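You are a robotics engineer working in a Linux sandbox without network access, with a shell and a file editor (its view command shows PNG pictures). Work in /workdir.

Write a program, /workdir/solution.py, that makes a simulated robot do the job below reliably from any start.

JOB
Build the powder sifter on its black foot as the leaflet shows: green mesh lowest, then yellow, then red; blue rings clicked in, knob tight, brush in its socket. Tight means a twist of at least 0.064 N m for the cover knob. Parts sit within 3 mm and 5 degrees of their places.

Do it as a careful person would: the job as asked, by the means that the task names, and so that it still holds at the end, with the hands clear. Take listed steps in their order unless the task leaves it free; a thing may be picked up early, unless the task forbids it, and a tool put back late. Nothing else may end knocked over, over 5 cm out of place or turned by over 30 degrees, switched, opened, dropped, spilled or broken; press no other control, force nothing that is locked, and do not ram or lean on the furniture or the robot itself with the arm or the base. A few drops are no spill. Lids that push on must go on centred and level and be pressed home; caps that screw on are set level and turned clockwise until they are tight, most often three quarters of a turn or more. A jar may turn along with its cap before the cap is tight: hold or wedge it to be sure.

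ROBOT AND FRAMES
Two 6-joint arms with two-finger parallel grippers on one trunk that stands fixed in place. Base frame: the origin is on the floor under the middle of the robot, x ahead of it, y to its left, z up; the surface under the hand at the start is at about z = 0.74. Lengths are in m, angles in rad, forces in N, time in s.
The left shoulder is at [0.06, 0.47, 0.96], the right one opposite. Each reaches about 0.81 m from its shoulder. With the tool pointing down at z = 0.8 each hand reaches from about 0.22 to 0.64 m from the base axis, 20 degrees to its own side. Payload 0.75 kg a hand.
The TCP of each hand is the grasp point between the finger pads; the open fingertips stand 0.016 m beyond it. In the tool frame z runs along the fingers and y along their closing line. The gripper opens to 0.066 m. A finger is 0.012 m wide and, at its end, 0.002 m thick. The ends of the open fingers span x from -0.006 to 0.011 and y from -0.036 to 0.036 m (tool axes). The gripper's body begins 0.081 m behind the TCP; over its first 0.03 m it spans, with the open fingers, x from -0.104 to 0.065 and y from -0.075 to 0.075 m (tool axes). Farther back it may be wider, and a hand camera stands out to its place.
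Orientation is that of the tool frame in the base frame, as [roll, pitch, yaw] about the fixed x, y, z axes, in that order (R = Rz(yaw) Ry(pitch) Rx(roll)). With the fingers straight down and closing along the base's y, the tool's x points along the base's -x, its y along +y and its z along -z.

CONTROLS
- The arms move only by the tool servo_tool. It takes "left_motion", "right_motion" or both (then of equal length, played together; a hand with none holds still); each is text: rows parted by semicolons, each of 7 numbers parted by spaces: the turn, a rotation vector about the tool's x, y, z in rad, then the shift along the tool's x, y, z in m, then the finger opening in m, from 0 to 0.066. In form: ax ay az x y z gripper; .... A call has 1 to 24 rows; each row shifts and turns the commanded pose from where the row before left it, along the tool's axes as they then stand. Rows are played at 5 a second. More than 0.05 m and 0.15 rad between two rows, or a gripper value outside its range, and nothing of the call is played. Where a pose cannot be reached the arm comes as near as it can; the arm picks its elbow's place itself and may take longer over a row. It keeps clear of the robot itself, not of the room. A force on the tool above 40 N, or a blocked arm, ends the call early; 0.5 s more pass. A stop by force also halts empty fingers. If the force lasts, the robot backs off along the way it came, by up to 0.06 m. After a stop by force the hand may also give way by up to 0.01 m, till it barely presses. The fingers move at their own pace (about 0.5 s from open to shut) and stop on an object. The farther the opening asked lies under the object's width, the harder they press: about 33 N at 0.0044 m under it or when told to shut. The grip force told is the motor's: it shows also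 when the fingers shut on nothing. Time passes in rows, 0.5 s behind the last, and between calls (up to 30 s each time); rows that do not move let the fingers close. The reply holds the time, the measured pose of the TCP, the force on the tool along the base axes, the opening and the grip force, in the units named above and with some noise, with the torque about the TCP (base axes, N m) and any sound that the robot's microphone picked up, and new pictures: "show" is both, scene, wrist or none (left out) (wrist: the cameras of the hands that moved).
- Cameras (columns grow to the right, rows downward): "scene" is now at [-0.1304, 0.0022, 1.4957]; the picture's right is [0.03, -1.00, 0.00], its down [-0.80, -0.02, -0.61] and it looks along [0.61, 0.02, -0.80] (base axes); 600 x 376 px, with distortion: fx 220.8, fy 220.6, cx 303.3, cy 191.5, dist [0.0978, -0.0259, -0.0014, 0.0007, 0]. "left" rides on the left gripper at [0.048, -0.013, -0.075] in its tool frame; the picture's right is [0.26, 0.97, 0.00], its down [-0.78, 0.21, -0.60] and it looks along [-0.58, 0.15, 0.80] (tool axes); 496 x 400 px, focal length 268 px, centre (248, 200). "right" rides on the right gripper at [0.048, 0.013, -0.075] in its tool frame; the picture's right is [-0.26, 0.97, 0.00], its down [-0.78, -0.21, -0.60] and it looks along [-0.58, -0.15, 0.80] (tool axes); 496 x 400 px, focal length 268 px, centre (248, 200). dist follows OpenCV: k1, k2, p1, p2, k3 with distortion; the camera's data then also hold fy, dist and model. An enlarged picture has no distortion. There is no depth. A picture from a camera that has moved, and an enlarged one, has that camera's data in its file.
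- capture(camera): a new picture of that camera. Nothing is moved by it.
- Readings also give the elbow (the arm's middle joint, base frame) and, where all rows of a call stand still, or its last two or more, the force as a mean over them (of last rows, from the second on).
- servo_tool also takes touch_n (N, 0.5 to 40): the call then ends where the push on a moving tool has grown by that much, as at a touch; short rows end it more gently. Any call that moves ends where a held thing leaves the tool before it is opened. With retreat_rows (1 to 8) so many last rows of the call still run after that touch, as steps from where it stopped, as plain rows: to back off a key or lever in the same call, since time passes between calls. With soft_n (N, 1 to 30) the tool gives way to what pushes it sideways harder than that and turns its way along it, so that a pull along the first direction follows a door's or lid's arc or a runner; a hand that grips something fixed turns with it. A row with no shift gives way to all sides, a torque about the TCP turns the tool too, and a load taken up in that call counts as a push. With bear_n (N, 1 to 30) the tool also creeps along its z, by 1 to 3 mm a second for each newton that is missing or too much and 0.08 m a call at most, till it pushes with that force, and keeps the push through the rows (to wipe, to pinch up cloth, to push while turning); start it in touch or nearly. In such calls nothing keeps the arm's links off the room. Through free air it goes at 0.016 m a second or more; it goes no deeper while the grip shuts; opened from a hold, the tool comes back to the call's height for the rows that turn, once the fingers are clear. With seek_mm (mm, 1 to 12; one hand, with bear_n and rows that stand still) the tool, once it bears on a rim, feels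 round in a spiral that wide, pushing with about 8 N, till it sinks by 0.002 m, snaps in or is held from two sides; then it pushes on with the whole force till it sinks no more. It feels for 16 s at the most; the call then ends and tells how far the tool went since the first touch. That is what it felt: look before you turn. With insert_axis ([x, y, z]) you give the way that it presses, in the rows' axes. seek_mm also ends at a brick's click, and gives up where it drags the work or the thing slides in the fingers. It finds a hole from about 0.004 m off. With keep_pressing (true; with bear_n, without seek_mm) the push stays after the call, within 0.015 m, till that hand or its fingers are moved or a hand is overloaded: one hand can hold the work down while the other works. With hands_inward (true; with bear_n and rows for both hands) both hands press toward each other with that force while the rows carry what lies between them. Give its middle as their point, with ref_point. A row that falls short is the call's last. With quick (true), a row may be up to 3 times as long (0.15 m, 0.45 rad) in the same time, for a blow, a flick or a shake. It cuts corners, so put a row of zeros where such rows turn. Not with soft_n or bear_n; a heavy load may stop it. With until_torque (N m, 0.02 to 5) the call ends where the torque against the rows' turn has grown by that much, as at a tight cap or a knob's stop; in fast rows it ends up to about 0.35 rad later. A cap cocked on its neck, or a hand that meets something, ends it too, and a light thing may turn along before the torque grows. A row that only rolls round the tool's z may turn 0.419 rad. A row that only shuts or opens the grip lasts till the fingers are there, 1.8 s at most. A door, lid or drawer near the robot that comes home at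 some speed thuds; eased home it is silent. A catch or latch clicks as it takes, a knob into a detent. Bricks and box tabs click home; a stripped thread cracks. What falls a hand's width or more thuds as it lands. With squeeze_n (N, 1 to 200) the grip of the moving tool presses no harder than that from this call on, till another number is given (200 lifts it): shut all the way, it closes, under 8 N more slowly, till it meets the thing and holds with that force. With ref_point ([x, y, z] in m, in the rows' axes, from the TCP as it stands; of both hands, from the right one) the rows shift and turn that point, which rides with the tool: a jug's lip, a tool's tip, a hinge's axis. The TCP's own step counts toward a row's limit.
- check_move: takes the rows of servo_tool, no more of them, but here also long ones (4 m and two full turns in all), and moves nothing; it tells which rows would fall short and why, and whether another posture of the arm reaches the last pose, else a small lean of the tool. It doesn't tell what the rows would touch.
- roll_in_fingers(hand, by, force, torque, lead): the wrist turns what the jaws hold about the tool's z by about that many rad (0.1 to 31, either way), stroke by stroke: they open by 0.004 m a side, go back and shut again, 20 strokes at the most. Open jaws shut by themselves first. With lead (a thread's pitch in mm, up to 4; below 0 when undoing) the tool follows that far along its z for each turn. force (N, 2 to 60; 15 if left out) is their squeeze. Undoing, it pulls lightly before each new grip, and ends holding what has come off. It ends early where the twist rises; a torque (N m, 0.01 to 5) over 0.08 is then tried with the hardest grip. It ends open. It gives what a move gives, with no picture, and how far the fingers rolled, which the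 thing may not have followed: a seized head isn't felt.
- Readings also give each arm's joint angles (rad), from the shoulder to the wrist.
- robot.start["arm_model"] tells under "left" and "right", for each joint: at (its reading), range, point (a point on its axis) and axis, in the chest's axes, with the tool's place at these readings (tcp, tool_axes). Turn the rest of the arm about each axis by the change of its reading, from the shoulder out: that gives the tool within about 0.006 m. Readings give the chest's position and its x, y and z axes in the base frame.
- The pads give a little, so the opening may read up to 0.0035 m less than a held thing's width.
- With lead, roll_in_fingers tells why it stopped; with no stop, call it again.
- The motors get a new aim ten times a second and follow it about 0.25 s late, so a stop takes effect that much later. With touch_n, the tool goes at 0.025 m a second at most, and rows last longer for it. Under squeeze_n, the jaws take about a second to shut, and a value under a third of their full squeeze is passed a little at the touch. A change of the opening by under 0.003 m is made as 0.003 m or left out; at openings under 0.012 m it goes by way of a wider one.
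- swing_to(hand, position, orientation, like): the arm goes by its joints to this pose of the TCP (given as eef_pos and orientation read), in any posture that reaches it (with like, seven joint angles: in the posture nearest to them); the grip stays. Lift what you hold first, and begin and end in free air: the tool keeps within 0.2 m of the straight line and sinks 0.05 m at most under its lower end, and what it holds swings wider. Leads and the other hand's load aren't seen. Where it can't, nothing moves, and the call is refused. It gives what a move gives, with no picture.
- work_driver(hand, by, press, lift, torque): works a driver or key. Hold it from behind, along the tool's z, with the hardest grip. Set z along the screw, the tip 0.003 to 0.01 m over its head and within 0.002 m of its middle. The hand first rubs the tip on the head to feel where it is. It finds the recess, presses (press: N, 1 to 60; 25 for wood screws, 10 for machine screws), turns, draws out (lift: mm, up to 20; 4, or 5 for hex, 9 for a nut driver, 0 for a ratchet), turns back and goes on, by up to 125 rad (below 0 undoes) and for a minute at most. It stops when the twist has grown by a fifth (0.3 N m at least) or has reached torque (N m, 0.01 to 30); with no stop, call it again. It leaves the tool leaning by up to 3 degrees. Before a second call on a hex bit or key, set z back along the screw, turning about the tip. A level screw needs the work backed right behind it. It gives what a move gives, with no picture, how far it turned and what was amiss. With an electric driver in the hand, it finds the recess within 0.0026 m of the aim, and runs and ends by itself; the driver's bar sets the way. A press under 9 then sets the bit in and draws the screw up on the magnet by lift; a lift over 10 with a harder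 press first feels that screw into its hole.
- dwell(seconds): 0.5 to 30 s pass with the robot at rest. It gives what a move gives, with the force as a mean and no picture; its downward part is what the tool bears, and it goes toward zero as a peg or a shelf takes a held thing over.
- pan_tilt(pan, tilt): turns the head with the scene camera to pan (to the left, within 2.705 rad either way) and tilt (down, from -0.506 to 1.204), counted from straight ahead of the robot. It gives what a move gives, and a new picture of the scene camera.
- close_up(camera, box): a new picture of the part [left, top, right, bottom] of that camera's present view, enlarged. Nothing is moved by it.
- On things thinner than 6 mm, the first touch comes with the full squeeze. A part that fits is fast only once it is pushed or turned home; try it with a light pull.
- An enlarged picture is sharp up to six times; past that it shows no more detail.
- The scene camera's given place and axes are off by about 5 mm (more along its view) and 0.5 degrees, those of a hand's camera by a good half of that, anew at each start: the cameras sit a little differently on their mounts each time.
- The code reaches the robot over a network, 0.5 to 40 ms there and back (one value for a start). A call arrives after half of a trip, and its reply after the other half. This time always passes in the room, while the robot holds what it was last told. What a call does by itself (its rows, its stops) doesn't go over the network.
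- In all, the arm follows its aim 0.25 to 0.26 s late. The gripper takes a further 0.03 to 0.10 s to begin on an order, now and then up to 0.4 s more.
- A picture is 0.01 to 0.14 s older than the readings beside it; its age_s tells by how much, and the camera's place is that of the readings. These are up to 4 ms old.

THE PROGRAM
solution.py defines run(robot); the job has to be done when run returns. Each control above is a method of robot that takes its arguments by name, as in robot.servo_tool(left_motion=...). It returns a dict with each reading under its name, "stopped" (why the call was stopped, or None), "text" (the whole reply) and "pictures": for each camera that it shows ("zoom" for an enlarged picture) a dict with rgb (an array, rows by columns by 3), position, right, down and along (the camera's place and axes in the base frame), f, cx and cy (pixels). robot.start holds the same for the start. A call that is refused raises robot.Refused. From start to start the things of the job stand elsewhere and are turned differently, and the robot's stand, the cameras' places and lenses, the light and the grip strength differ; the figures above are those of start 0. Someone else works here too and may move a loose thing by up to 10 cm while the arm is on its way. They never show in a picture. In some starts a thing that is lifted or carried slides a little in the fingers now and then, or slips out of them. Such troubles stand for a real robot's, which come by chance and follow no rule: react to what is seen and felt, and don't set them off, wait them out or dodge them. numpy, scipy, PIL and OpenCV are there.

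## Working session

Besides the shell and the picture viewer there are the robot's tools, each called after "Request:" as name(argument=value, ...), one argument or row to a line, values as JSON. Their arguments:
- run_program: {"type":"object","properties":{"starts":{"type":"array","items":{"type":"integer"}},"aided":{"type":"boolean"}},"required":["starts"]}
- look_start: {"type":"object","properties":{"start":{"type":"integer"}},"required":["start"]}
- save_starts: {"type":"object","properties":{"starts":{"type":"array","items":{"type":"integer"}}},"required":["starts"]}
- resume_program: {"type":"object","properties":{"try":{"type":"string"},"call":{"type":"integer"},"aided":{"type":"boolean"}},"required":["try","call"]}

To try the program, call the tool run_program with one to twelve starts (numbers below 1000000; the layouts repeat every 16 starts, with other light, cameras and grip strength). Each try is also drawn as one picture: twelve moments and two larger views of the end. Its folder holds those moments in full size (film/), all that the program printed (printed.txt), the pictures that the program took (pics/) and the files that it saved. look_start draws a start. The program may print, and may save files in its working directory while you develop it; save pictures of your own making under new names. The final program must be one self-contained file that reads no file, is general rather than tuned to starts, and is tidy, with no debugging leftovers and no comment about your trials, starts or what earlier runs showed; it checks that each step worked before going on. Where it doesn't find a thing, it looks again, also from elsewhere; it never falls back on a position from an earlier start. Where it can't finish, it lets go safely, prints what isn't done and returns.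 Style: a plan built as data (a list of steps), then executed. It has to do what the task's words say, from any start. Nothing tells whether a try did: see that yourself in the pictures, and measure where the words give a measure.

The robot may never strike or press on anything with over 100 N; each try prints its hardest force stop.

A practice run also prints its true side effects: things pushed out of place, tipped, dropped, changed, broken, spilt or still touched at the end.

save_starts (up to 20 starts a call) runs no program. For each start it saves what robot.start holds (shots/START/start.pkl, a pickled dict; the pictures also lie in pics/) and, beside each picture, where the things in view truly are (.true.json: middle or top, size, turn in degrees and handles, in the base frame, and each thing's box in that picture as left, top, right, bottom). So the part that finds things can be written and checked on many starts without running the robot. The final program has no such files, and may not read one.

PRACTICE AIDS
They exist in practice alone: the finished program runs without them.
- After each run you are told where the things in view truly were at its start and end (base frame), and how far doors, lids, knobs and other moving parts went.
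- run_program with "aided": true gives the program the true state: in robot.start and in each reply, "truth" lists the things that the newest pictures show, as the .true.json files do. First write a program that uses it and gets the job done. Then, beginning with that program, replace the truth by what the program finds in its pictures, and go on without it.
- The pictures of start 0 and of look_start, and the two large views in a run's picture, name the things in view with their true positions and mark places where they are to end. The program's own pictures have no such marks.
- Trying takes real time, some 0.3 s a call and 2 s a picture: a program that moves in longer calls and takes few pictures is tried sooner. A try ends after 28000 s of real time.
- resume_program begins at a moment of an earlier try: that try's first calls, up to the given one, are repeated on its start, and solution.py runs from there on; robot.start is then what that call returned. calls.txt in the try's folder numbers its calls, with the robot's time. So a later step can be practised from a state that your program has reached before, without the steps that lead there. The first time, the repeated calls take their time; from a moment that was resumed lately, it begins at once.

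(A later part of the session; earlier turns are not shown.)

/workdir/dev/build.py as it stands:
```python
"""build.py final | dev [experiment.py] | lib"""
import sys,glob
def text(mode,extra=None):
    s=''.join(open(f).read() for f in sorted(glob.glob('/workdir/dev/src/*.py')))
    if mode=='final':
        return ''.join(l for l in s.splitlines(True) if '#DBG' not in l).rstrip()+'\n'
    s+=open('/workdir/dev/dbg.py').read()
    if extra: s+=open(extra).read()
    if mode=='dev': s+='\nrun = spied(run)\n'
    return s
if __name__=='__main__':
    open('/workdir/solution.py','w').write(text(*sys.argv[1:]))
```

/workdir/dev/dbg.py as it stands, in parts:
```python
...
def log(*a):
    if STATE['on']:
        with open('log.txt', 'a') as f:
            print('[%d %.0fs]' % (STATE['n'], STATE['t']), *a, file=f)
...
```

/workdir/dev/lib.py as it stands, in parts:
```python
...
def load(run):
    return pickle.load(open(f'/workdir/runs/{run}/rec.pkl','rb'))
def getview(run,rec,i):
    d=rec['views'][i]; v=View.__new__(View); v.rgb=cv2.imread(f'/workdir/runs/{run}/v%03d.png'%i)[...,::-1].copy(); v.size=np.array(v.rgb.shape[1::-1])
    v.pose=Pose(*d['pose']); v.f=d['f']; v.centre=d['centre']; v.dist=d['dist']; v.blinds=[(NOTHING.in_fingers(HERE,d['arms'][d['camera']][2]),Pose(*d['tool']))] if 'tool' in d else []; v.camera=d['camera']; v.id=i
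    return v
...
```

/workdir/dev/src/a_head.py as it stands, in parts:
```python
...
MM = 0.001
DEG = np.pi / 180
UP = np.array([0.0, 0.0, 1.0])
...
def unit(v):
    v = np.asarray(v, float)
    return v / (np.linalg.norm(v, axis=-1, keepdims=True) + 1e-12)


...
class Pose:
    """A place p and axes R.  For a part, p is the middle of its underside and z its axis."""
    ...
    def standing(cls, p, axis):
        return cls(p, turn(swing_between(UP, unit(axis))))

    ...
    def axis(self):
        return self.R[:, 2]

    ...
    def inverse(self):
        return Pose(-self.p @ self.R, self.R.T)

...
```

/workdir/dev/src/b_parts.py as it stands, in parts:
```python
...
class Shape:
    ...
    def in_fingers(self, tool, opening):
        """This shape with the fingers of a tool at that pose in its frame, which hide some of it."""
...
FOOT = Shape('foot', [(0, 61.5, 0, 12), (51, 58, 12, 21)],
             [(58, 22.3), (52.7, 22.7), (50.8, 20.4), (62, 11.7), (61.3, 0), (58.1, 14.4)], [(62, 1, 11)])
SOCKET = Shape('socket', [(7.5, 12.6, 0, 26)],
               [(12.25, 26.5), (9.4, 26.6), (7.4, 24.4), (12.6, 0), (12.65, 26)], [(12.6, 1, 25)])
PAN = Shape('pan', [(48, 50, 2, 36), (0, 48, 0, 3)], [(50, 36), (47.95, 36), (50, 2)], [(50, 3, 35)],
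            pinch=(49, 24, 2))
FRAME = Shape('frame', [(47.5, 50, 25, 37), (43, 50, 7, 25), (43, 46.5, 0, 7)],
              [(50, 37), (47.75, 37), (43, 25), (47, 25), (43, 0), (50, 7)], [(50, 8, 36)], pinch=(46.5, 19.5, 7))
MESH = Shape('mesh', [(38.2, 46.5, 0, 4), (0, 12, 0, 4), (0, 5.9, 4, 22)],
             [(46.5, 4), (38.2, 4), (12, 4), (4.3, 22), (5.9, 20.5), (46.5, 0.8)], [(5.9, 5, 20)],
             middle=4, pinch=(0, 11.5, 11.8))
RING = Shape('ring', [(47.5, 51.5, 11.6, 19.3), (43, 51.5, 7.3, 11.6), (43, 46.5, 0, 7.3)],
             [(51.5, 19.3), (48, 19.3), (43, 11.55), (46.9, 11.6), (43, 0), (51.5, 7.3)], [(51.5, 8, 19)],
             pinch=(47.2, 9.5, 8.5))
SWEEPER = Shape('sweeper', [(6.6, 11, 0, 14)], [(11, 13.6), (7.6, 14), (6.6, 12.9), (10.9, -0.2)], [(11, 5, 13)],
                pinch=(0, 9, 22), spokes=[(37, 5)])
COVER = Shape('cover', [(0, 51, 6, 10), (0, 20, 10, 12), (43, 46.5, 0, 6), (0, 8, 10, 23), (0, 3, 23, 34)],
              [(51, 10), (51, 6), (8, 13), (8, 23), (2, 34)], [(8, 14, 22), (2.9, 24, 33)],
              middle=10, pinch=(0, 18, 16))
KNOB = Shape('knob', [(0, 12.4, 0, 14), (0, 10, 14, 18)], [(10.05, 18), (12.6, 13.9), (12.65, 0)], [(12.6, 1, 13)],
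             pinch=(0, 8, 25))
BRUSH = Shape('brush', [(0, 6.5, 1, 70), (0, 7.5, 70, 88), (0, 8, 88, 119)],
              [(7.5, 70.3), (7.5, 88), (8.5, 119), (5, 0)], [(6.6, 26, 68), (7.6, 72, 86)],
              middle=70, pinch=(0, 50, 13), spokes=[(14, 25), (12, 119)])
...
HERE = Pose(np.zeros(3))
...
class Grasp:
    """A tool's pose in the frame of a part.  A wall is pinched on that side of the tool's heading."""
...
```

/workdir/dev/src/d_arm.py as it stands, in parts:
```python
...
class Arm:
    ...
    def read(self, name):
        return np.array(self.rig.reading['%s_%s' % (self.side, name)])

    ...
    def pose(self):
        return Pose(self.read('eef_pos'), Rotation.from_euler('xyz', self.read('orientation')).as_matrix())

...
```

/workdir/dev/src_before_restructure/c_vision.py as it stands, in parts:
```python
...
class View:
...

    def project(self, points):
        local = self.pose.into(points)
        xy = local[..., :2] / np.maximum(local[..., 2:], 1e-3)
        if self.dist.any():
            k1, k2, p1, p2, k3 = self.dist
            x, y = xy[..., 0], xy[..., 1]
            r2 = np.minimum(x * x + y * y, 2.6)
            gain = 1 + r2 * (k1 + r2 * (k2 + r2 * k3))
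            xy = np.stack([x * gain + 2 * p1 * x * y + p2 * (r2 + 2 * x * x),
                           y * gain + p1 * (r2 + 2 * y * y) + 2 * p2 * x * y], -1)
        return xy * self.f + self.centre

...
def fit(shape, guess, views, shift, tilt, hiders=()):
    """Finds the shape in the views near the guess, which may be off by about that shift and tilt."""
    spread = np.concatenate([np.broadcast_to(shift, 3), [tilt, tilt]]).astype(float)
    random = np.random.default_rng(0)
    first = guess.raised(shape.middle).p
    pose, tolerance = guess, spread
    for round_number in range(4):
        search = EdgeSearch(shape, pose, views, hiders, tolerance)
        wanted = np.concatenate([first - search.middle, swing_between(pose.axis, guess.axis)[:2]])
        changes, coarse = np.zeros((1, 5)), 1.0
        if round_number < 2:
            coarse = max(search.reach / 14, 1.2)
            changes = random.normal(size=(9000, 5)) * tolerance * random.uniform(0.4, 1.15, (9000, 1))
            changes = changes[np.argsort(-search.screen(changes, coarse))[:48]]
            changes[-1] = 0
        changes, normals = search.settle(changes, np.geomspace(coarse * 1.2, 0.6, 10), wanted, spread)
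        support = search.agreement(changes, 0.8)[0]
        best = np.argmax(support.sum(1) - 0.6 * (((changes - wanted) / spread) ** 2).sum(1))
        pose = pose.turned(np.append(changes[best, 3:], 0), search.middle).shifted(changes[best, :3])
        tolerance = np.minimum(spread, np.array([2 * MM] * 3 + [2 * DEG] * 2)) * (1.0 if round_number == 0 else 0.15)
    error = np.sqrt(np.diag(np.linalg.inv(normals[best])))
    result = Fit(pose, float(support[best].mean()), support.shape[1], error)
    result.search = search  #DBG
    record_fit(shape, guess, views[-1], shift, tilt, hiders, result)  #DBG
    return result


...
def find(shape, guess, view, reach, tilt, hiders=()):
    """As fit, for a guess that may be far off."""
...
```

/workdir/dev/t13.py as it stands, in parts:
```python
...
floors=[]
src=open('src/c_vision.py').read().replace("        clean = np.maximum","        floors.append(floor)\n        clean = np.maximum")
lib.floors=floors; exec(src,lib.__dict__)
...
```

View /workdir/pics/m.png

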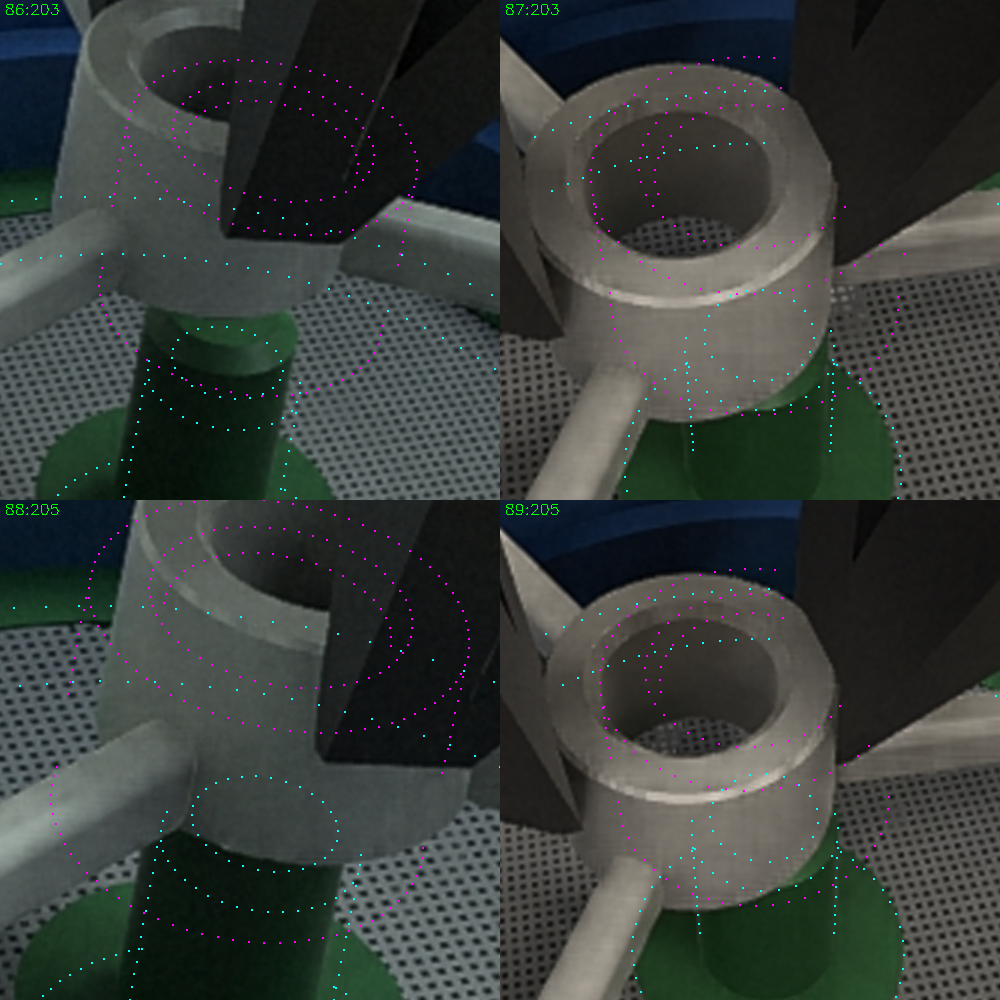

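```bash
cd /workdir/dev; python - <<'E'
import re
s=open('src/c_vision.py').read()
s=s.replace("spread = np.concatenate([np.broadcast_to(shift, 3), [tilt, tilt]]).astype(float)","spread = np.concatenate([np.broadcast_to(shift, 3), np.broadcast_to(tilt, 2)]).astype(float)")
s=s.replace('''    def project(self, points):
        local''','''    def within(self, frame):
        """The same view, with its places told in another frame."""
        view, change = copy.copy(self), frame.inverse()
        view.pose, view.blinds = change * self.pose, [(shape, change * pose) for shape, pose in self.blinds]
        return view

    def project(self, points):
        local''')
open('src/c_vision.py','w').write(s)
E
cat > t20.py <<'E'
from lib import *
import re
S={s.name:s for s in (FOOT,SOCKET,PAN,FRAME,RING,MESH,SWEEPER,COVER,KNOB,BRUSH)}
def pairs(run):
    rec=load(run); L=open(f'/workdir/runs/{run}/log.txt').read().split('\n')
    plans=[(int(m.group(1)),float(m.group(2))) for l in L for m in [re.match(r'\[(\d+) .*plan \w+ lean (\d+)',l)] if m]
    done=set()
    for f in rec['fits']:
        i=f['view']
        if f['shape'] in ('sweeper','knob','brush') and f['hiders'] and i not in done and i+1<len(rec['views']):
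            d=rec['views'][i]
            if d['camera']=='scene' or d['arms'][d['camera']][2]>0.026 or rec['views'][i+1]['camera']==d['camera']: continue
            done.add(i); lean=[l for c,l in plans if c<=d['call']][-1]
            yield rec,f,i,lean*DEG
if __name__=='__main__':
  for run in sys.argv[1:]:
    ims=[]
    for rec,f,i,lean in pairs(run):
        sh=S[f['shape']]; v=getview(run,rec,i); tool=Pose(*rec['views'][i]['tool'])
        nom=tool*Grasp(sh,0,lean,0).tool.inverse()
        loc=v.within(nom)
        try: r=fit(sh,HERE,[loc],np.array([3,.7,3])*MM,np.array([1.5,6])*DEG)
        except Setback as e: print(e); continue
        print(run,'v%d'%i,sh.name,'lean %.0f'%(lean/DEG),(r.pose.p*1e3).round(1),(r.pose.axis[:2]/DEG).round(1),'sc %.2f n %d'%(r.score,r.count),'old %.2f'%f['score'],'err',(r.error*[1e3,1e3,1e3,57,57]).round(2))
E
python t20.py 017_start0 017_start6
```

```text
017_start0 v81 sweeper lean 12 [ 0.4  0.1 -1.7] [0.9 0.3] sc 0.22 n 78 old 0.38 err [0.64 0.26 0.99 1.17 1.3 ]
017_start0 v83 sweeper lean 12 [0.  1.7 2.1] [-0.4  0.3] sc 0.60 n 144 old 0.31 err [0.19 0.08 0.24 0.5  0.35]
017_start0 v85 sweeper lean 12 [ 1.1 -0.2  2.5] [-0.2  0.1] sc 0.62 n 76 old 0.35 err [0.4  0.16 0.52 0.91 0.75]
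017_start0 v87 sweeper lean 12 [1.  0.5 2.1] [-0.3 -0. ] sc 0.59 n 128 old 0.36 err [0.2  0.08 0.26 0.55 0.36]
017_start0 v89 sweeper lean 12 [ 1.1 -0.1  1.8] [-0.5  0.5] sc 0.62 n 121 old 0.34 err [0.22 0.08 0.28 0.54 0.4 ]
017_start0 v91 sweeper lean 12 [ 1.5 -0.2  1.6] [0.4 0.2] sc 0.61 n 122 old 0.38 err [0.21 0.08 0.28 0.54 0.39]
017_start0 v93 sweeper lean 12 [ 0.9 -0.1  2.2] [0.5 0.3] sc 0.59 n 121 old 0.36 err [0.22 0.09 0.29 0.58 0.4 ]
017_start0 v95 sweeper lean 12 [ 0.5 -0.5  2.6] [1.4 0.2] sc 0.60 n 128 old 0.39 err [0.2  0.08 0.26 0.53 0.36]
017_start0 v97 sweeper lean 12 [ 0.7 -1.2  1.6] [0.8 0.4] sc 0.54 n 141 old 0.36 err [0.18 0.07 0.23 0.46 0.35]
017_start0 v99 sweeper lean 12 [0.3 1.3 1.9] [ 1.1 -0.1] sc 0.64 n 136 old 0.36 err [0.19 0.08 0.25 0.5  0.35]
017_start0 v101 sweeper lean 12 [1.  0.1 2.1] [0.8 0.2] sc 0.62 n 122 old 0.36 err [0.22 0.08 0.28 0.54 0.39]
017_start0 v103 sweeper lean 12 [ 1.  -0.3  2. ] [0.9 0.3] sc 0.60 n 121 old 0.38 err [0.22 0.08 0.29 0.57 0.41]
017_start0 v105 sweeper lean 12 [ 0.4 -0.6  2.3] [0.9 0.3] sc 0.59 n 127 old 0.38 err [0.21 0.08 0.27 0.55 0.37]
017_start0 v107 sweeper lean 12 [ 1.  -0.9  1.4] [0.8 0.2] sc 0.56 n 142 old 0.35 err [0.18 0.06 0.22 0.45 0.34]
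017_start0 v109 sweeper lean 12 [0.8 1.1 2.2] [1.  0.2] sc 0.59 n 134 old 0.36 err [0.2  0.08 0.26 0.54 0.36]
017_start0 v111 sweeper lean 12 [ 0.4 -0.3  2.1] [0.9 0.2] sc 0.59 n 129 old 0.33 err [0.2  0.08 0.26 0.5  0.36]
017_start0 v113 sweeper lean 12 [0.6 0.  1.8] [0.9 0.2] sc 0.61 n 129 old 0.35 err [0.19 0.08 0.25 0.51 0.36]
017_start0 v115 sweeper lean 12 [ 0.6 -0.3  2.3] [0.6 0.3] sc 0.59 n 129 old 0.36 err [0.2  0.08 0.26 0.53 0.36]
017_start0 v117 sweeper lean 12 [ 1.  -0.   1.9] [0.9 0.2] sc 0.60 n 123 old 0.36 err [0.21 0.09 0.28 0.53 0.39]
017_start0 v119 sweeper lean 12 [ 0.6 -0.1  1.9] [0.9 0.2] sc 0.61 n 122 old 0.37 err [0.22 0.09 0.28 0.55 0.39]
017_start0 v121 sweeper lean 12 [ 0.7 -0.4  2.4] [0.9 0.2] sc 0.61 n 129 old 0.38 err [0.2  0.08 0.26 0.52 0.36]
017_start0 v123 sweeper lean 12 [ 0.3 -1.2  1.4] [0.7 0.3] sc 0.56 n 146 old 0.35 err [0.17 0.06 0.22 0.43 0.33]
017_start0 v125 sweeper lean 12 [0.7 1.2 2.5] [ 0.9 -0. ] sc 0.61 n 136 old 0.38 err [0.19 0.08 0.25 0.51 0.36]
017_start0 v127 sweeper lean 12 [ 0.9 -0.1  1.9] [0.8 0.2] sc 0.62 n 128 old 0.35 err [0.2  0.08 0.25 0.51 0.35]
017_start0 v129 sweeper lean 12 [0.7 0.1 1.8] [0.8 0.1] sc 0.63 n 121 old 0.40 err [0.22 0.08 0.28 0.55 0.39]
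017_start0 v131 sweeper lean 12 [ 1.  -0.2  1.8] [0.6 0.1] sc 0.61 n 122 old 0.39 err [0.21 0.08 0.27 0.55 0.39]
017_start0 v136 sweeper lean 12 [ 0.7 -2.5  1.6] [2.9 1.1] sc 0.49 n 83 old 0.50 err [0.41 0.18 0.53 0.9  0.81]
017_start0 v138 sweeper lean 12 [0.1 1.6 2.5] [ 0.7 -0. ] sc 0.57 n 149 old 0.47 err [0.19 0.08 0.24 0.49 0.34]
017_start0 v140 sweeper lean 12 [0.5 0.1 1.9] [0.8 0.2] sc 0.61 n 129 old 0.38 err [0.2  0.08 0.26 0.52 0.35]
017_start0 v142 sweeper lean 12 [0.  0.2 1.3] [ 1.1 -0.4] sc 0.62 n 122 old 0.43 err [0.2  0.08 0.27 0.52 0.39]
017_start0 v144 sweeper lean 12 [0.7 0.2 2.6] [0.2 0.2] sc 0.63 n 113 old 0.48 err [0.23 0.09 0.29 0.56 0.42]
017_start0 v196 sweeper lean 12 [-3.5 -0.1 -1.5] [4.6 0.4] sc 0.18 n 90 old 0.50 err [0.57 0.19 0.87 1.06 1.82]
017_start0 v198 sweeper lean 12 [0.1 2.1 1.2] [-0.4  0.3] sc 0.56 n 149 old 0.40 err [0.18 0.07 0.23 0.49 0.36]
017_start0 v200 sweeper lean 12 [ 1.2 -0.2  1.2] [-0.2  0.3] sc 0.59 n 134 old 0.39 err [0.19 0.07 0.24 0.44 0.36]
017_start0 v202 sweeper lean 12 [1.8 0.2 1.1] [-0.1  0. ] sc 0.58 n 132 old 0.39 err [0.19 0.07 0.25 0.51 0.4 ]
017_start0 v204 sweeper lean 12 [2.2 0.2 1.2] [0.4 0.1] sc 0.59 n 122 old 0.39 err [0.21 0.08 0.28 0.51 0.42]
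017_start0 v206 sweeper lean 12 [ 1.4 -0.2  1.2] [-0.5  0.2] sc 0.60 n 116 old 0.39 err [0.23 0.08 0.3  0.56 0.46]
017_start0 v259 sweeper lean 46 [2.5 0.3 9.8] [-8.  -0.2] sc 0.40 n 64 old 0.31 err [0.93 0.33 0.33 1.12 1.12]
017_start0 v261 sweeper lean 46 [ 1.  -0.1  8.4] [-3.6  0.2] sc 0.32 n 99 old 0.31 err [0.92 0.22 0.33 0.9  0.7 ]
017_start0 v263 sweeper lean 46 [1.2 0.3 0.4] [2.  0.2] sc 0.65 n 72 old 0.33 err [0.63 0.18 0.24 0.65 0.65]
017_start0 v265 sweeper lean 46 [ 2.   0.5 -0.1] [0.5 0.1] sc 0.60 n 100 old 0.30 err [0.44 0.12 0.16 0.47 0.4 ]
017_start0 v267 sweeper lean 46 [-0.  -1.  -8.9] [ 1.7 -0.5] sc 0.62 n 82 old 0.36 err [0.66 0.19 0.24 0.66 0.65]
017_start0 v269 sweeper lean 46 [1.9 0.  4.5] [-8.1 -0.3] sc 0.20 n 121 old 0.31 err [0.6  0.21 0.3  0.93 1.03]
017_start0 v271 sweeper lean 46 [1.6 0.2 0.4] [ 1.4 -0. ] sc 0.66 n 72 old 0.34 err [0.63 0.18 0.24 0.66 0.63]
017_start0 v273 sweeper lean 46 [-1.1 -0.1 -9.5] [6. 0.] sc 0.37 n 116 old 0.30 err [0.51 0.16 0.19 0.56 0.48]
017_start0 v275 sweeper lean 46 [1. 0. 1.] [1.7 0.2] sc 0.64 n 71 old 0.32 err [0.64 0.19 0.24 0.69 0.65]
017_start0 v277 sweeper lean 46 [1.4 0.1 7.5] [-0.1  0.4] sc 0.60 n 89 old 0.25 err [0.58 0.17 0.2  0.52 0.44]
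017_start0 v279 sweeper lean 46 [-1.7 -1.2 -7.1] [-1.5 -0.8] sc 0.58 n 82 old 0.34 err [0.78 0.2  0.23 0.68 0.67]
017_start0 v281 sweeper lean 46 [ 1.8 -0.2 -2.6] [0.2 0.2] sc 0.60 n 90 old 0.26 err [0.56 0.15 0.2  0.53 0.46]
017_start0 v283 sweeper lean 46 [ 2.1  0.3 -0. ] [0.6 0.2] sc 0.63 n 72 old 0.38 err [0.75 0.21 0.27 0.66 0.65]
017_start0 v285 sweeper lean 46 [1.  0.3 0.5] [0.2 0.1] sc 0.62 n 93 old 0.31 err [0.52 0.15 0.19 0.49 0.43]
017_start0 v287 sweeper lean 46 [1.8 0.2 0.1] [0.6 0.2] sc 0.66 n 71 old 0.40 err [0.69 0.2  0.25 0.67 0.64]
017_start0 v291 sweeper lean 46 [-0.1 -0.   0.3] [-4.9  0.8] sc 0.23 n 87 old 0.40 err [0.86 0.21 0.59 0.83 1.1 ]
017_start6 v78 sweeper lean 22 [ 2.2 -1.5 -2.2] [2.2 0.9] sc 0.47 n 80 old 0.37 err [0.69 0.24 0.61 0.9  0.88]
017_start6 v80 sweeper lean 22 [-0.2  0.9 -0.5] [ 1.3 -0.3] sc 0.54 n 140 old 0.39 err [0.28 0.09 0.26 0.5  0.36]
017_start6 v82 sweeper lean 22 [ 0.8  0.2 -0.3] [ 0.9 -0.3] sc 0.54 n 129 old 0.39 err [0.3  0.09 0.28 0.53 0.4 ]
017_start6 v84 sweeper lean 22 [ 0.4 -0.  -0.4] [ 1.1 -0. ] sc 0.56 n 130 old 0.38 err [0.27 0.09 0.26 0.51 0.4 ]
017_start6 v86 sweeper lean 22 [ 0.4  0.4 -0.2] [ 1.  -0.4] sc 0.57 n 122 old 0.42 err [0.29 0.09 0.27 0.56 0.4 ]
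017_start6 v88 sweeper lean 22 [ 0.   0.5 -0.1] [ 1.  -0.6] sc 0.59 n 121 old 0.40 err [0.29 0.09 0.27 0.56 0.4 ]
017_start6 v90 sweeper lean 22 [ 0.2 -0.  -0.6] [ 0.9 -0.3] sc 0.58 n 118 old 0.40 err [0.3  0.1  0.29 0.57 0.42]
017_start6 v140 sweeper lean 30 [ 3.6 -0.6  4.5] [0.1 0.5] sc 0.39 n 70 old 0.32 err [1.66 0.3  1.05 1.11 1.25]
017_start6 v142 sweeper lean 30 [-2.8  0.2 -7.5] [ 3.4 -0.8] sc 0.31 n 167 old 0.52 err [0.28 0.07 0.22 0.5  0.51]
017_start6 v144 sweeper lean 30 [-1.5  0.8  2.4] [0.3 0.4] sc 0.55 n 132 old 0.51 err [0.35 0.08 0.24 0.53 0.43]
017_start6 v146 sweeper lean 30 [-1.8  0.4  1.5] [0.2 0.5] sc 0.58 n 122 old 0.54 err [0.34 0.09 0.24 0.54 0.46]
017_start6 v148 sweeper lean 30 [-2.1  0.3  1.3] [0.2 0.6] sc 0.54 n 120 old 0.53 err [0.37 0.1  0.26 0.56 0.48]
the sweeper is out of sight
017_start6 v205 sweeper lean 30 [-1.  -0.1  1.6] [4.6 0.3] sc 0.24 n 74 old 0.31 err [0.92 0.27 0.71 1.15 1.44]
017_start6 v207 sweeper lean 30 [ 7.5 -1.7  1.5] [-3.5 -0.4] sc 0.36 n 116 old 0.35 err [1.14 0.3  0.6  0.73 0.63]
017_start6 v209 sweeper lean 30 [-1.8 -0.4  1.5] [3.9 0.8] sc 0.59 n 105 old 0.35 err [0.35 0.09 0.23 0.5  0.41]
017_start6 v211 sweeper lean 30 [0.2 0.1 2.2] [4.4 1.3] sc 0.58 n 104 old 0.34 err [0.37 0.09 0.24 0.5  0.41]
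017_start6 v213 sweeper lean 30 [-0.8  0.   2.3] [5.2 1.3] sc 0.59 n 103 old 0.33 err [0.4  0.09 0.26 0.44 0.43]
017_start6 v215 sweeper lean 30 [-1.5  0.  -6.8] [6.1 0.4] sc 0.50 n 77 old 0.32 err [0.75 0.19 0.48 0.76 0.84]
017_start6 v217 sweeper lean 30 [ 0.2 -0.1  3.6] [4.4 1.1] sc 0.61 n 108 old 0.35 err [0.36 0.08 0.23 0.43 0.38]
017_start6 v219 sweeper lean 30 [ 5.  -0.4 -7.7] [6.  0.9] sc 0.45 n 123 old 0.46 err [0.41 0.1  0.26 0.53 0.38]
017_start6 v221 sweeper lean 30 [-1.7  0.9  3.5] [5.7 0.8] sc 0.49 n 106 old 0.42 err [0.48 0.1  0.31 0.5  0.46]
017_start6 v223 sweeper lean 30 [-0.   0.   3.6] [4.7 1. ] sc 0.53 n 100 old 0.46 err [0.49 0.11 0.31 0.51 0.46]
017_start6 v225 sweeper lean 30 [2.1 1.1 2.4] [4.4 0.9] sc 0.54 n 99 old 0.44 err [0.42 0.1  0.27 0.61 0.49]
017_start6 v227 sweeper lean 30 [0.5 0.3 3.1] [4.7 1. ] sc 0.57 n 95 old 0.47 err [0.44 0.1  0.29 0.55 0.48]
017_start6 v247 knob lean 36 [ 6.2 -1.   2.1] [-2.3  0.4] sc 0.57 n 74 old 0.52 err [0.65 0.16 0.4  0.69 0.83]
017_start6 v249 knob lean 36 [0.2 0.5 0.7] [-0.3 -0.3] sc 0.63 n 114 old 0.53 err [0.32 0.09 0.17 0.39 0.38]
017_start6 v251 knob lean 36 [0.7 0.2 0.7] [-0.2  0. ] sc 0.63 n 109 old 0.51 err [0.33 0.1  0.17 0.39 0.39]
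017_start6 v253 knob lean 36 [ 0.6 -0.2  0.5] [0.1 0.3] sc 0.64 n 106 old 0.52 err [0.35 0.1  0.18 0.38 0.39]
017_start6 v255 knob lean 36 [ 0.9 -0.2  0.4] [0.1 0.2] sc 0.64 n 101 old 0.52 err [0.37 0.1  0.19 0.4  0.42]
017_start6 v257 knob lean 36 [ 1.8 -0.1  0.9] [0.2 0.1] sc 0.65 n 99 old 0.51 err [0.37 0.1  0.19 0.4  0.42]
017_start6 v269 brush lean 36 [15.2 -1.   0.9] [-10.7   0.3] sc 0.38 n 54 old 0.49 err [0.76 0.24 0.22 0.37 1.3 ]
017_start6 v271 brush lean 36 [ 4.1  0.4 -2. ] [-3.1 -0.2] sc 0.54 n 59 old 0.49 err [0.49 0.14 0.1  0.27 1.11]
017_start6 v273 brush lean 36 [ 4.7  0.4 -2.5] [-3.9 -0.1] sc 0.55 n 60 old 0.50 err [0.49 0.12 0.11 0.25 1.09]
017_start6 v275 brush lean 36 [-1.9 -0.5 -3.2] [0.7 0.2] sc 0.51 n 68 old 0.48 err [0.55 0.15 0.09 0.24 1.11]
```

```bash
cd /workdir/dev; cat > t21.py <<'E'
from t20 import *
def ownview(run,rec,i):
    d=rec['views'][i]; v=getview(run,rec,i); st=pickle.load(open(f'/workdir/runs/{run}/state00.pkl','rb'))
    tool=v.pose*Pose(*st['arms'][d['camera']][2]).inverse(); v.blinds=[(v.blinds[0][0],tool)]
    return v,tool
if __name__=='__main__':
  for run in sys.argv[1:]:
    for rec,f,i,lean in pairs(run):
        sh=S[f['shape']]; v,tool=ownview(run,rec,i)
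        g=Grasp(sh,0,lean,0); nom=tool*g.tool.inverse()
        try: r=fit(sh,HERE,[v.within(nom)],np.array([3,.7,3])*MM,np.array([1.5,6])*DEG)
        except Setback as e: print(e); continue
        # tie
        mf=max((x for x in rec['fits'] if x['view']==i and x['shape']!=f['shape']),key=lambda x:x['score'])
        base=[Pose(*p) for n,p in f['hiders'] if n==mf['shape']][-1]
        ch=base*Pose.standing(mf['pose'][0],mf['pose'][1][:,2]).inverse()
        P=ch*nom*r.pose
        w=getview(run,rec,i+1); held=sh.in_fingers((nom*r.pose).inverse()*tool,rec['views'][i]['arms'][rec['views'][i]['camera']][2]+.002)
        hid=[(S[n],Pose(*p)) for n,p in f['hiders']]
        try: q=find(held,P,w,0.008,2*DEG,hid)
        except Setback as e: print(e); continue
        s=unit(P.p-w.pose.p); d=q.pose.p-P.p; side=unit(np.cross(s,UP)); 
        print(run[4:],'v%d'%i,sh.name,'%.0f'%(lean/DEG),(r.pose.p*1e3).round(1),(r.pose.axis[:2]/DEG).round(1),'sc %.2f'%r.score,'own',((P.p-base.p)*1e3).round(1),'| w sc %.2f'%q.score,'d side,up,along',(np.array([d@side,d@np.cross(side,s),d@s])*1e3).round(1),((q.pose.axis-P.axis)[:2]/DEG).round(1),'| old',((f['pose'][0]-base.p)*1e3).round(1))
E
python t21.py 017_start0 017_start6 | sed 's/  */ /g' | awk 'NR<8 || NR>24'
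```

```text
start0 v81 sweeper 12 [ 0.8 -0.1 1.9] [-0. -0.1] sc 0.61 own [-4.5 -1.3 57.9] | w sc 0.51 d side,up,along [-1.7 2.5 4.1] [0.9 0.9] | old [-2.6 -6. 58.1]
start0 v83 sweeper 12 [ 0.8 -0.1 2. ] [-0.3 0.2] sc 0.62 own [ 1.9 7.2 35.2] | w sc 0.53 d side,up,along [-1.8 2.6 6.3] [0.3 1.3] | old [ 3.8 4.9 36.3]
start0 v85 sweeper 12 [ 0.9 -0.2 1.9] [-0.2 0.1] sc 0.61 own [ 1.9 7.1 34.6] | w sc 0.51 d side,up,along [-1.8 2.9 5. ] [0.5 1.1] | old [ 3.9 2.5 34.7]
start0 v87 sweeper 12 [ 0.8 -0.1 2. ] [-0.4 0.2] sc 0.59 own [-2.2 4.5 27.7] | w sc 0.57 d side,up,along [-1.7 2.8 5. ] [1.4 1.4] | old [-0.2 0.4 27.9]
start0 v89 sweeper 12 [ 0.8 -0.2 2. ] [-0.3 0.4] sc 0.61 own [-0.6 5.5 23.4] | w sc 0.54 d side,up,along [-1.8 2.4 4.7] [1.2 1.4] | old [ 1.5 1.6 23.4]
start0 v91 sweeper 12 [ 0.7 -0.2 2. ] [0.2 0.3] sc 0.61 own [-0.6 5.6 23.4] | w sc 0.58 d side,up,along [-2.6 2.2 4.7] [1.2 1.5] | old [ 2.3 1.2 22.7]
start0 v93 sweeper 12 [ 0.6 -0.2 2. ] [0.8 0.2] sc 0.58 own [ 0.1 6.1 23.3] | w sc 0.55 d side,up,along [-2.5 2.1 4.5] [1.1 1.3] | old [ 2.8 1.8 22.7]
start0 v129 sweeper 12 [ 0.6 -0.1 2. ] [0.8 0.2] sc 0.62 own [-0.9 4.6 23.4] | w sc 0.59 d side,up,along [-3.6 1.8 4.4] [1.4 1.4] | old [ 3. 0.2 22.2]
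start0 v131 sweeper 12 [ 0.7 -0.1 2. ] [0.7 0.2] sc 0.61 own [-0.7 4.8 23.4] | w sc 0.59 d side,up,along [-3.8 1.7 3.8] [1.7 1.3] | old [ 3.4 1. 22.6]
start0 v136 sweeper 12 [ 0.6 -0.1 1.7] [ 2.9 -0.3] sc 0.58 own [-3. 3.3 60.3] | w sc 0.48 d side,up,along [-1.1 -1.1 1.7] [-0.9 -0.7] | old [-2. 3.8 59.2]
start0 v138 sweeper 12 [ 0.7 -0.1 1.9] [0.7 0.1] sc 0.58 own [ 1.9 1.2 36.8] | w sc 0.53 d side,up,along [-0.5 -0.8 0.6] [0.7 0.8] | old [ 2.5 1.4 35.9]
start0 v140 sweeper 12 [ 0.7 -0.2 1.9] [0.7 0.3] sc 0.61 own [ 0.4 -0.1 28.2] | w sc 0.55 d side,up,along [ 0. -0.7 3.2] [1.2 1. ] | old [ 0.2 0.3 27.4]
start0 v142 sweeper 12 [ 0.6 -0.1 2. ] [ 0.7 -0.1] sc 0.62 own [-0. -0.7 19.4] | w sc 0.55 d side,up,along [-0.1 -0.6 3.9] [1.7 1.4] | old [ 0.1 -0.9 18.9]
start0 v144 sweeper 12 [ 0.6 -0.1 1.9] [ 0.8 -0. ] sc 0.63 own [ 0.4 -0.3 11.1] | w sc 0.59 d side,up,along [-0.2 -0.6 3.2] [1. 0.9] | old [ 0.7 -0.2 10.4]
start0 v196 sweeper 12 [ 1.7 -0.2 0.9] [-0. 0.4] sc 0.59 own [-6.4 0.9 57.3] | w sc 0.54 d side,up,along [ 0.2 -0. 2.3] [0.6 0.5] | old [-6.6 0.9 57.2]
start0 v198 sweeper 12 [ 1.6 -0.1 1.1] [-0.2 0.3] sc 0.58 own [ 3.1 3.3 35.5] | w sc 0.58 d side,up,along [ 1.1 -0.2 3.8] [0.1 0.9] | old [ 3.3 3.5 35.3]
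start0 v200 sweeper 12 [ 1.6 -0.2 1.1] [-0.1 0.4] sc 0.60 own [-0.7 -1.1 26.5] | w sc 0.54 d side,up,along [ 1.4 -0.2 4.6] [-0. 0.7] | old [-0.7 -1.1 26.4]
start0 v202 sweeper 12 [ 1.6 -0.1 1.1] [-0.2 0.1] sc 0.58 own [ 0.8 -0.1 27.1] | w sc 0.54 d side,up,along [ 1.8 -0.3 2.8] [0.3 0.9] | old [ 0.9 -0.1 27. ]
start0 v204 sweeper 12 [ 1.5 -0.1 1.2] [-0.1 0.3] sc 0.59 own [ 0.3 -0.1 17.9] | w sc 0.56 d side,up,along [ 1.1 -0.3 1.9] [1.2 0.8] | old [ 0.6 0.1 17.6]
start0 v206 sweeper 12 [ 1.6 -0.1 1.1] [-0.1 0.2] sc 0.60 own [ 0.4 0.2 11.9] | w sc 0.53 d side,up,along [0.9 0. 2.7] [0.6 0.6] | old [ 0.3 0.1 12. ]
start0 v259 sweeper 46 [1.6 0.2 0.1] [ 1.7 -0. ] sc 0.65 own [ 6.4 -6.1 48.6] | w sc 0.23 d side,up,along [ 6.9 -11.1 2.4] [0.8 1.2] | old [ 8. -7.2 47.9]
start0 v261 sweeper 46 [1.3 0.2 0.2] [ 0.5 -0. ] sc 0.64 own [-1.6 3.1 27.8] | w sc 0.20 d side,up,along [ 6.2 -4.3 -5.9] [-1.1 -2.2] | old [-2. 3.6 28. ]
start0 v263 sweeper 46 [1.1 0.1 0.3] [1.8 0.2] sc 0.65 own [-2. 3.3 27.8] | w sc 0.21 d side,up,along [-10.8 -5.5 -3.1] [ 0.3 -2.1] | old [-1. 2.1 27.4]
start0 v265 sweeper 46 [1.5 0.2 0.2] [0.5 0. ] sc 0.60 own [-0.5 1.5 26.4] | w sc 0.22 d side,up,along [ 7.6 6.2 -6.1] [0.9 1.6] | old [-0.3 1.2 26.3]
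start0 v267 sweeper 46 [0.9 0.2 0.3] [ 1.7 -0.1] sc 0.66 own [-0.9 2. 26.2] | w sc 0.21 d side,up,along [9.5 7. 3.4] [0.8 0.9] | old [ 3. -0.1 34.9]
start0 v269 sweeper 46 [1.6 0.3 0.1] [0.4 0. ] sc 0.64 own [-2.7 2.3 20.2] | w sc 0.21 d side,up,along [ 2.6 -12.5 -4.1] [-1.2 -1.6] | old [-2.6 2.2 20.2]
start0 v271 sweeper 46 [1.2 0.2 0.2] [ 1.1 -0. ] sc 0.66 own [-3.3 2.9 20.1] | w sc 0.26 d side,up,along [ 6.8 -9.6 -6.2] [ 0.2 -0.5] | old [-4. 3.6 20.4]
start0 v273 sweeper 46 [1.4 0.2 0.2] [0.5 0. ] sc 0.62 own [ 0.6 -0.9 23.6] | w sc 0.20 d side,up,along [ 8.3 0.6 -3.3] [ 0.8 -1.5] | old [ 0.5 0.3 34. ]
start0 v275 sweeper 46 [1. 0.1 0.3] [1.5 0.2] sc 0.63 own [ 0.6 0.1 33.3] | w sc 0.66 d side,up,along [-10.2 10.5 -0.7] [-0.9 -1.1] | old [ 0.2 0.6 33.5]
start0 v277 sweeper 46 [1.3 0.2 0.2] [0.5 0. ] sc 0.59 own [ 0.4 -1.6 13.4] | w sc 0.19 d side,up,along [ 8.4 -2.6 -0.3] [-0.6 -2. ] | old [ 3.6 -3.9 12.2]
start0 v279 sweeper 46 [0.9 0.1 0.3] [1.3 0.1] sc 0.60 own [-0.4 -0.7 11. ] | w sc 0.31 d side,up,along [10.1 -1.1 -4.8] [-0.4 -1.5] | old [ 4.9 -4.3 20. ]
start0 v281 sweeper 46 [1.9 0.3 0.1] [0.2 0.1] sc 0.61 own [ 3.8 4.7 18. ] | w sc 0.67 d side,up,along [-13.4 2.9 -1.7] [-1.8 -0.4] | old [ 3.5 -4.4 13. ]
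start0 v283 sweeper 46 [1.9 0.3 0. ] [0.7 0.2] sc 0.64 own [ 3.9 -2.9 14.2] | w sc 0.31 d side,up,along [ 5.1 -3.3 -3.6] [-1.8 -0.6] | old [ 5. -3.7 13.7]
start0 v285 sweeper 46 [1.9 0.3 0.1] [ 0. -0.] sc 0.62 own [ 3.5 -2.4 14.2] | w sc 0.21 d side,up,along [ 4.7 -2.7 -1.8] [-1.1 -1.5] | old [ 4.2 -3. 13.8]
start0 v287 sweeper 46 [1.8 0.3 0.1] [0.7 0.2] sc 0.66 own [ 3.4 -2.3 14.2] | w sc 0.30 d side,up,along [ 7. -4.9 0.6] [ 1.4 -0.8] | old [ 7.2 -6. 12.5]
start0 v291 sweeper 46 [2. 0.2 0.1] [-0.4 -0.1] sc 0.68 own [-0.5 5.8 20.6] | w sc 0.27 d side,up,along [ 6.1 -11.8 0.7] [ 0.4 -1.3] | old [ 1.2 -3.1 2.9]
start6 v78 sweeper 22 [ 0.4 -0.1 -0.6] [ 1.7 -0.3] sc 0.57 own [-2.5 -2.3 61.1] | w sc 0.51 d side,up,along [ 0.1 -1. 3.3] [0.4 0.2] | old [-1.6 -2.3 60.6]
start6 v80 sweeper 22 [ 0.4 -0.1 -0.4] [ 1.1 -0.2] sc 0.55 own [ 2. 1.6 37.3] | w sc 0.57 d side,up,along [ 0.4 -1.5 3.3] [0.9 1. ] | old [ 1.8 1.4 37.5]
start6 v82 sweeper 22 [ 0.4 -0.1 -0.4] [ 1.1 -0.1] sc 0.54 own [ 1.4 -0.2 27. ] | w sc 0.57 d side,up,along [ 0.4 -1.1 3.5] [1.1 0.9] | old [ 1.2 -0.3 27.2]
start6 v84 sweeper 22 [ 0.3 -0.1 -0.3] [ 1.2 -0.1] sc 0.56 own [-0.5 0.2 25.8] | w sc 0.58 d side,up,along [ 0.6 -1.7 3.8] [1.2 0.9] | old [-0.8 0.1 26.1]
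start6 v86 sweeper 22 [ 0.3 -0. -0.3] [ 1. -0.3] sc 0.58 own [-0.1 0.8 20.4] | w sc 0.59 d side,up,along [ 0. -1.6 3.1] [1. 1.2] | old [ 0.1 0.9 20.2]
start6 v88 sweeper 22 [ 0.2 0. -0.2] [ 1. -0.6] sc 0.59 own [-0.9 -0.3 15.7] | w sc 0.59 d side,up,along [-0.2 -1.7 3.6] [0.6 1.3] | old [-0.5 -0.2 15.3]
start6 v90 sweeper 22 [ 0.3 -0.1 -0.3] [ 0.9 -0.3] sc 0.58 own [-0.3 0.1 12. ] | w sc 0.61 d side,up,along [ 0.1 -1.6 3. ] [1.2 1.3] | old [-0.2 0.2 11.8]
start6 v140 sweeper 30 [-1.8 0.2 1.5] [0.4 0.1] sc 0.53 own [ 7.5 -1.8 49.3] | w sc 0.18 d side,up,along [ 7.2 -2.8 0.2] [0.5 0.2] | old [ 7. -1.4 49.8]
start6 v142 sweeper 30 [-2. 0.1 1.6] [0.2 0.5] sc 0.58 own [-9.7 2.4 52. ] | w sc 0.60 d side,up,along [-0.3 0.4 3. ] [ 0.2 -0.9] | old [-9.9 2.6 52.1]
start6 v144 sweeper 30 [-1.8 0.1 1.5] [0. 0.6] sc 0.56 own [-0.6 0. 24.8] | w sc 0.62 d side,up,along [-0.5 0.4 2.7] [ 0.7 -1.5] | old [-0.9 0.3 25. ]
start6 v146 sweeper 30 [-1.8 0.1 1.6] [0. 0.5] sc 0.58 own [-0.2 -0.1 17. ] | w sc 0.64 d side,up,along [-0.5 0.5 2.5] [ 0.8 -1.5] | old [-0.5 0.2 17.2]
start6 v148 sweeper 30 [-1.9 0.1 1.6] [0.1 0.6] sc 0.54 own [-0.3 0. 10.6] | w sc 0.68 d side,up,along [-0.4 0.3 2.4] [ 1. -1.6] | old [-0.5 0.3 10.6]
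start6 v201 sweeper 30 [1.2 0.1 2. ] [-0.2 0.2] sc 0.58 own [ 2.8 13.5 54.9] | w sc 0.34 d side,up,along [5.1 4.1 1.1] [ 1. -1.6] | old [ 6.2 11.5 53.3]
start6 v205 sweeper 30 [0.8 0.1 2.5] [5.1 0.4] sc 0.45 own [ -6. -12.5 18.6] | w sc 0.31 d side,up,along [ 9.2 -2.4 2.7] [ 0. -1.4] | old [ -3.4 -14.7 16.7]
start6 v207 sweeper 30 [0.5 0. 2.7] [4.6 1.1] sc 0.60 own [ 6.2 0.4 30.8] | w sc 0.20 d side,up,along [8.5 3. 0.7] [0.6 1.1] | old [ 5.9 0.4 30.9]
start6 v209 sweeper 30 [0.4 0.1 2.8] [4.6 1. ] sc 0.59 own [ 2.2 -1.7 30.4] | w sc 0.21 d side,up,along [-2.5 -3.3 -0.8] [-0.8 -2.1] | old [ 2.2 -1.9 30.3]
start6 v211 sweeper 30 [ 0.4 -0. 2.8] [4.6 1.2] sc 0.59 own [-0.4 -0.2 26.9] | w sc 0.23 d side,up,along [ 2.1 -13.5 -1.5] [0.3 1. ] | old [ 0.6 -0.7 26.3]
start6 v213 sweeper 30 [-0.5 -0.2 3.2] [5. 1.3] sc 0.59 own [-1.7 0.8 19.6] | w sc 0.25 d side,up,along [-5.2 -8.2 1.1] [0.3 0.5] | old [-2. 1. 19.8]
start6 v215 sweeper 30 [0.2 0.1 2.8] [ 5.5 -0. ] sc 0.55 own [-1. 0.5 19.3] | w sc 0.26 d side,up,along [ 2.7 -7.4 -2.4] [-0.2 0.7] | old [-1.3 0.1 29.4]
start6 v217 sweeper 30 [ 0. -0. 3.] [4.7 1.2] sc 0.60 own [-1.1 -0.3 36.2] | w sc 0.66 d side,up,along [-11.3 13.3 0.4] [ 0.4 -0.6] | old [-1.1 -0.3 36.2]
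start6 v219 sweeper 30 [ 0.5 -0. 2.7] [4.6 1.3] sc 0.61 own [-6.8 4.5 64.1] | w sc 0.62 d side,up,along [-2.6 1.4 3.9] [ 0.3 -0.7] | old [-9.2 6.1 65.1]
start6 v221 sweeper 30 [ 0.5 -0. 2.7] [4.6 1.2] sc 0.51 own [ 0.9 -1.6 24.5] | w sc 0.65 d side,up,along [-2.8 1.1 3.6] [ 0.5 -1.3] | old [-1.6 -0.4 25.4]
start6 v223 sweeper 30 [-0.2 -0.1 3.1] [4.8 1.2] sc 0.53 own [ 2.5 -0.6 27.2] | w sc 0.62 d side,up,along [-1.6 0.8 3.2] [ 0.4 -1.1] | old [ 1.1 0.3 27.8]
start6 v225 sweeper 30 [0.8 0.1 2.6] [4.4 1. ] sc 0.56 own [ 1.3 -0.5 17.3] | w sc 0.66 d side,up,along [-0.9 1.7 3. ] [ 0.7 -1.4] | old [ 1. 1.6 18. ]
start6 v227 sweeper 30 [0.5 0. 2.7] [4.4 1.1] sc 0.56 own [ 1.2 -0.6 9.3] | w sc 0.69 d side,up,along [-0.7 1.8 2.5] [ 0.9 -1.5] | old [1.2 1.7 9.8]
start6 v247 knob 36 [ 1.3 -0.4 0.3] [-0.4 0.2] sc 0.70 own [-2.6 -3.9 69.6] | w sc 0.56 d side,up,along [1.4 1.2 3.6] [0.7 0.6] | old [-3.8 -5. 70.4]
start6 v249 knob 36 [ 0.7 -0.3 0.5] [-0.1 0.3] sc 0.64 own [ 1.7 3.8 48.6] | w sc 0.53 d side,up,along [1.4 0.7 3.2] [0.6 0.1] | old [ 0.5 2.8 49.1]
start6 v251 knob 36 [ 0.7 -0.2 0.5] [-0.1 0.1] sc 0.63 own [ 1.6 0. 36.7] | w sc 0.51 d side,up,along [1.3 0.8 4.4] [0.4 0.4] | old [ 0.4 -0.9 37.2]
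start6 v253 knob 36 [ 0.5 -0.3 0.6] [0.1 0.2] sc 0.64 own [ 1. 1.7 38.6] | w sc 0.52 d side,up,along [1.2 0.7 4.4] [0.3 0.2] | old [-0.1 0.8 39.1]
start6 v255 knob 36 [ 0.7 -0.3 0.5] [-0.1 0.2] sc 0.63 own [ 1.8 2.2 32.5] | w sc 0.49 d side,up,along [1. 0.6 3.6] [0.5 0.4] | old [ 0.9 1.5 32.8]
start6 v257 knob 36 [ 0.6 -0.3 0.5] [0.5 0.2] sc 0.64 own [ 0.9 0.8 28.6] | w sc 0.49 d side,up,along [-0.2 0.1 2.4] [0.4 0.1] | old [ 1. 0.8 28.6]
start6 v269 brush 36 [ 3.8 -0.3 -2.3] [-3.1 0.4] sc 0.57 own [-1.4 -7.2 38.4] | w sc 0.68 d side,up,along [-1.5 2.1 -3. ] [ 0.3 -0.6] | old [-3.3 -6.7 41.3]
start6 v271 brush 36 [ 3.9 -0.3 -2.3] [-3.3 0.4] sc 0.54 own [ 2.9 -0.5 27.4] | w sc 0.71 d side,up,along [-1.5 2.8 -2.4] [ 0.7 -1.1] | old [ 1.2 -0.1 30.3]
start6 v273 brush 36 [ 4. -0.3 -2.3] [-3.3 0.4] sc 0.53 own [ 2.8 0.3 20.8] | w sc 0.72 d side,up,along [-1.5 1.9 -3.2] [ 0.2 -0.5] | old [ 1. 0.7 23.7]
start6 v275 brush 36 [-2.2 -0.9 -2.5] [0.8 0.6] sc 0.50 own [-3.9 0.2 3.7] | w sc 0.68 d side,up,along [ 4.2 -0.3 -5. ] [-4.1 -0.6] | old [ 1.4 -0.7 4.6]
```

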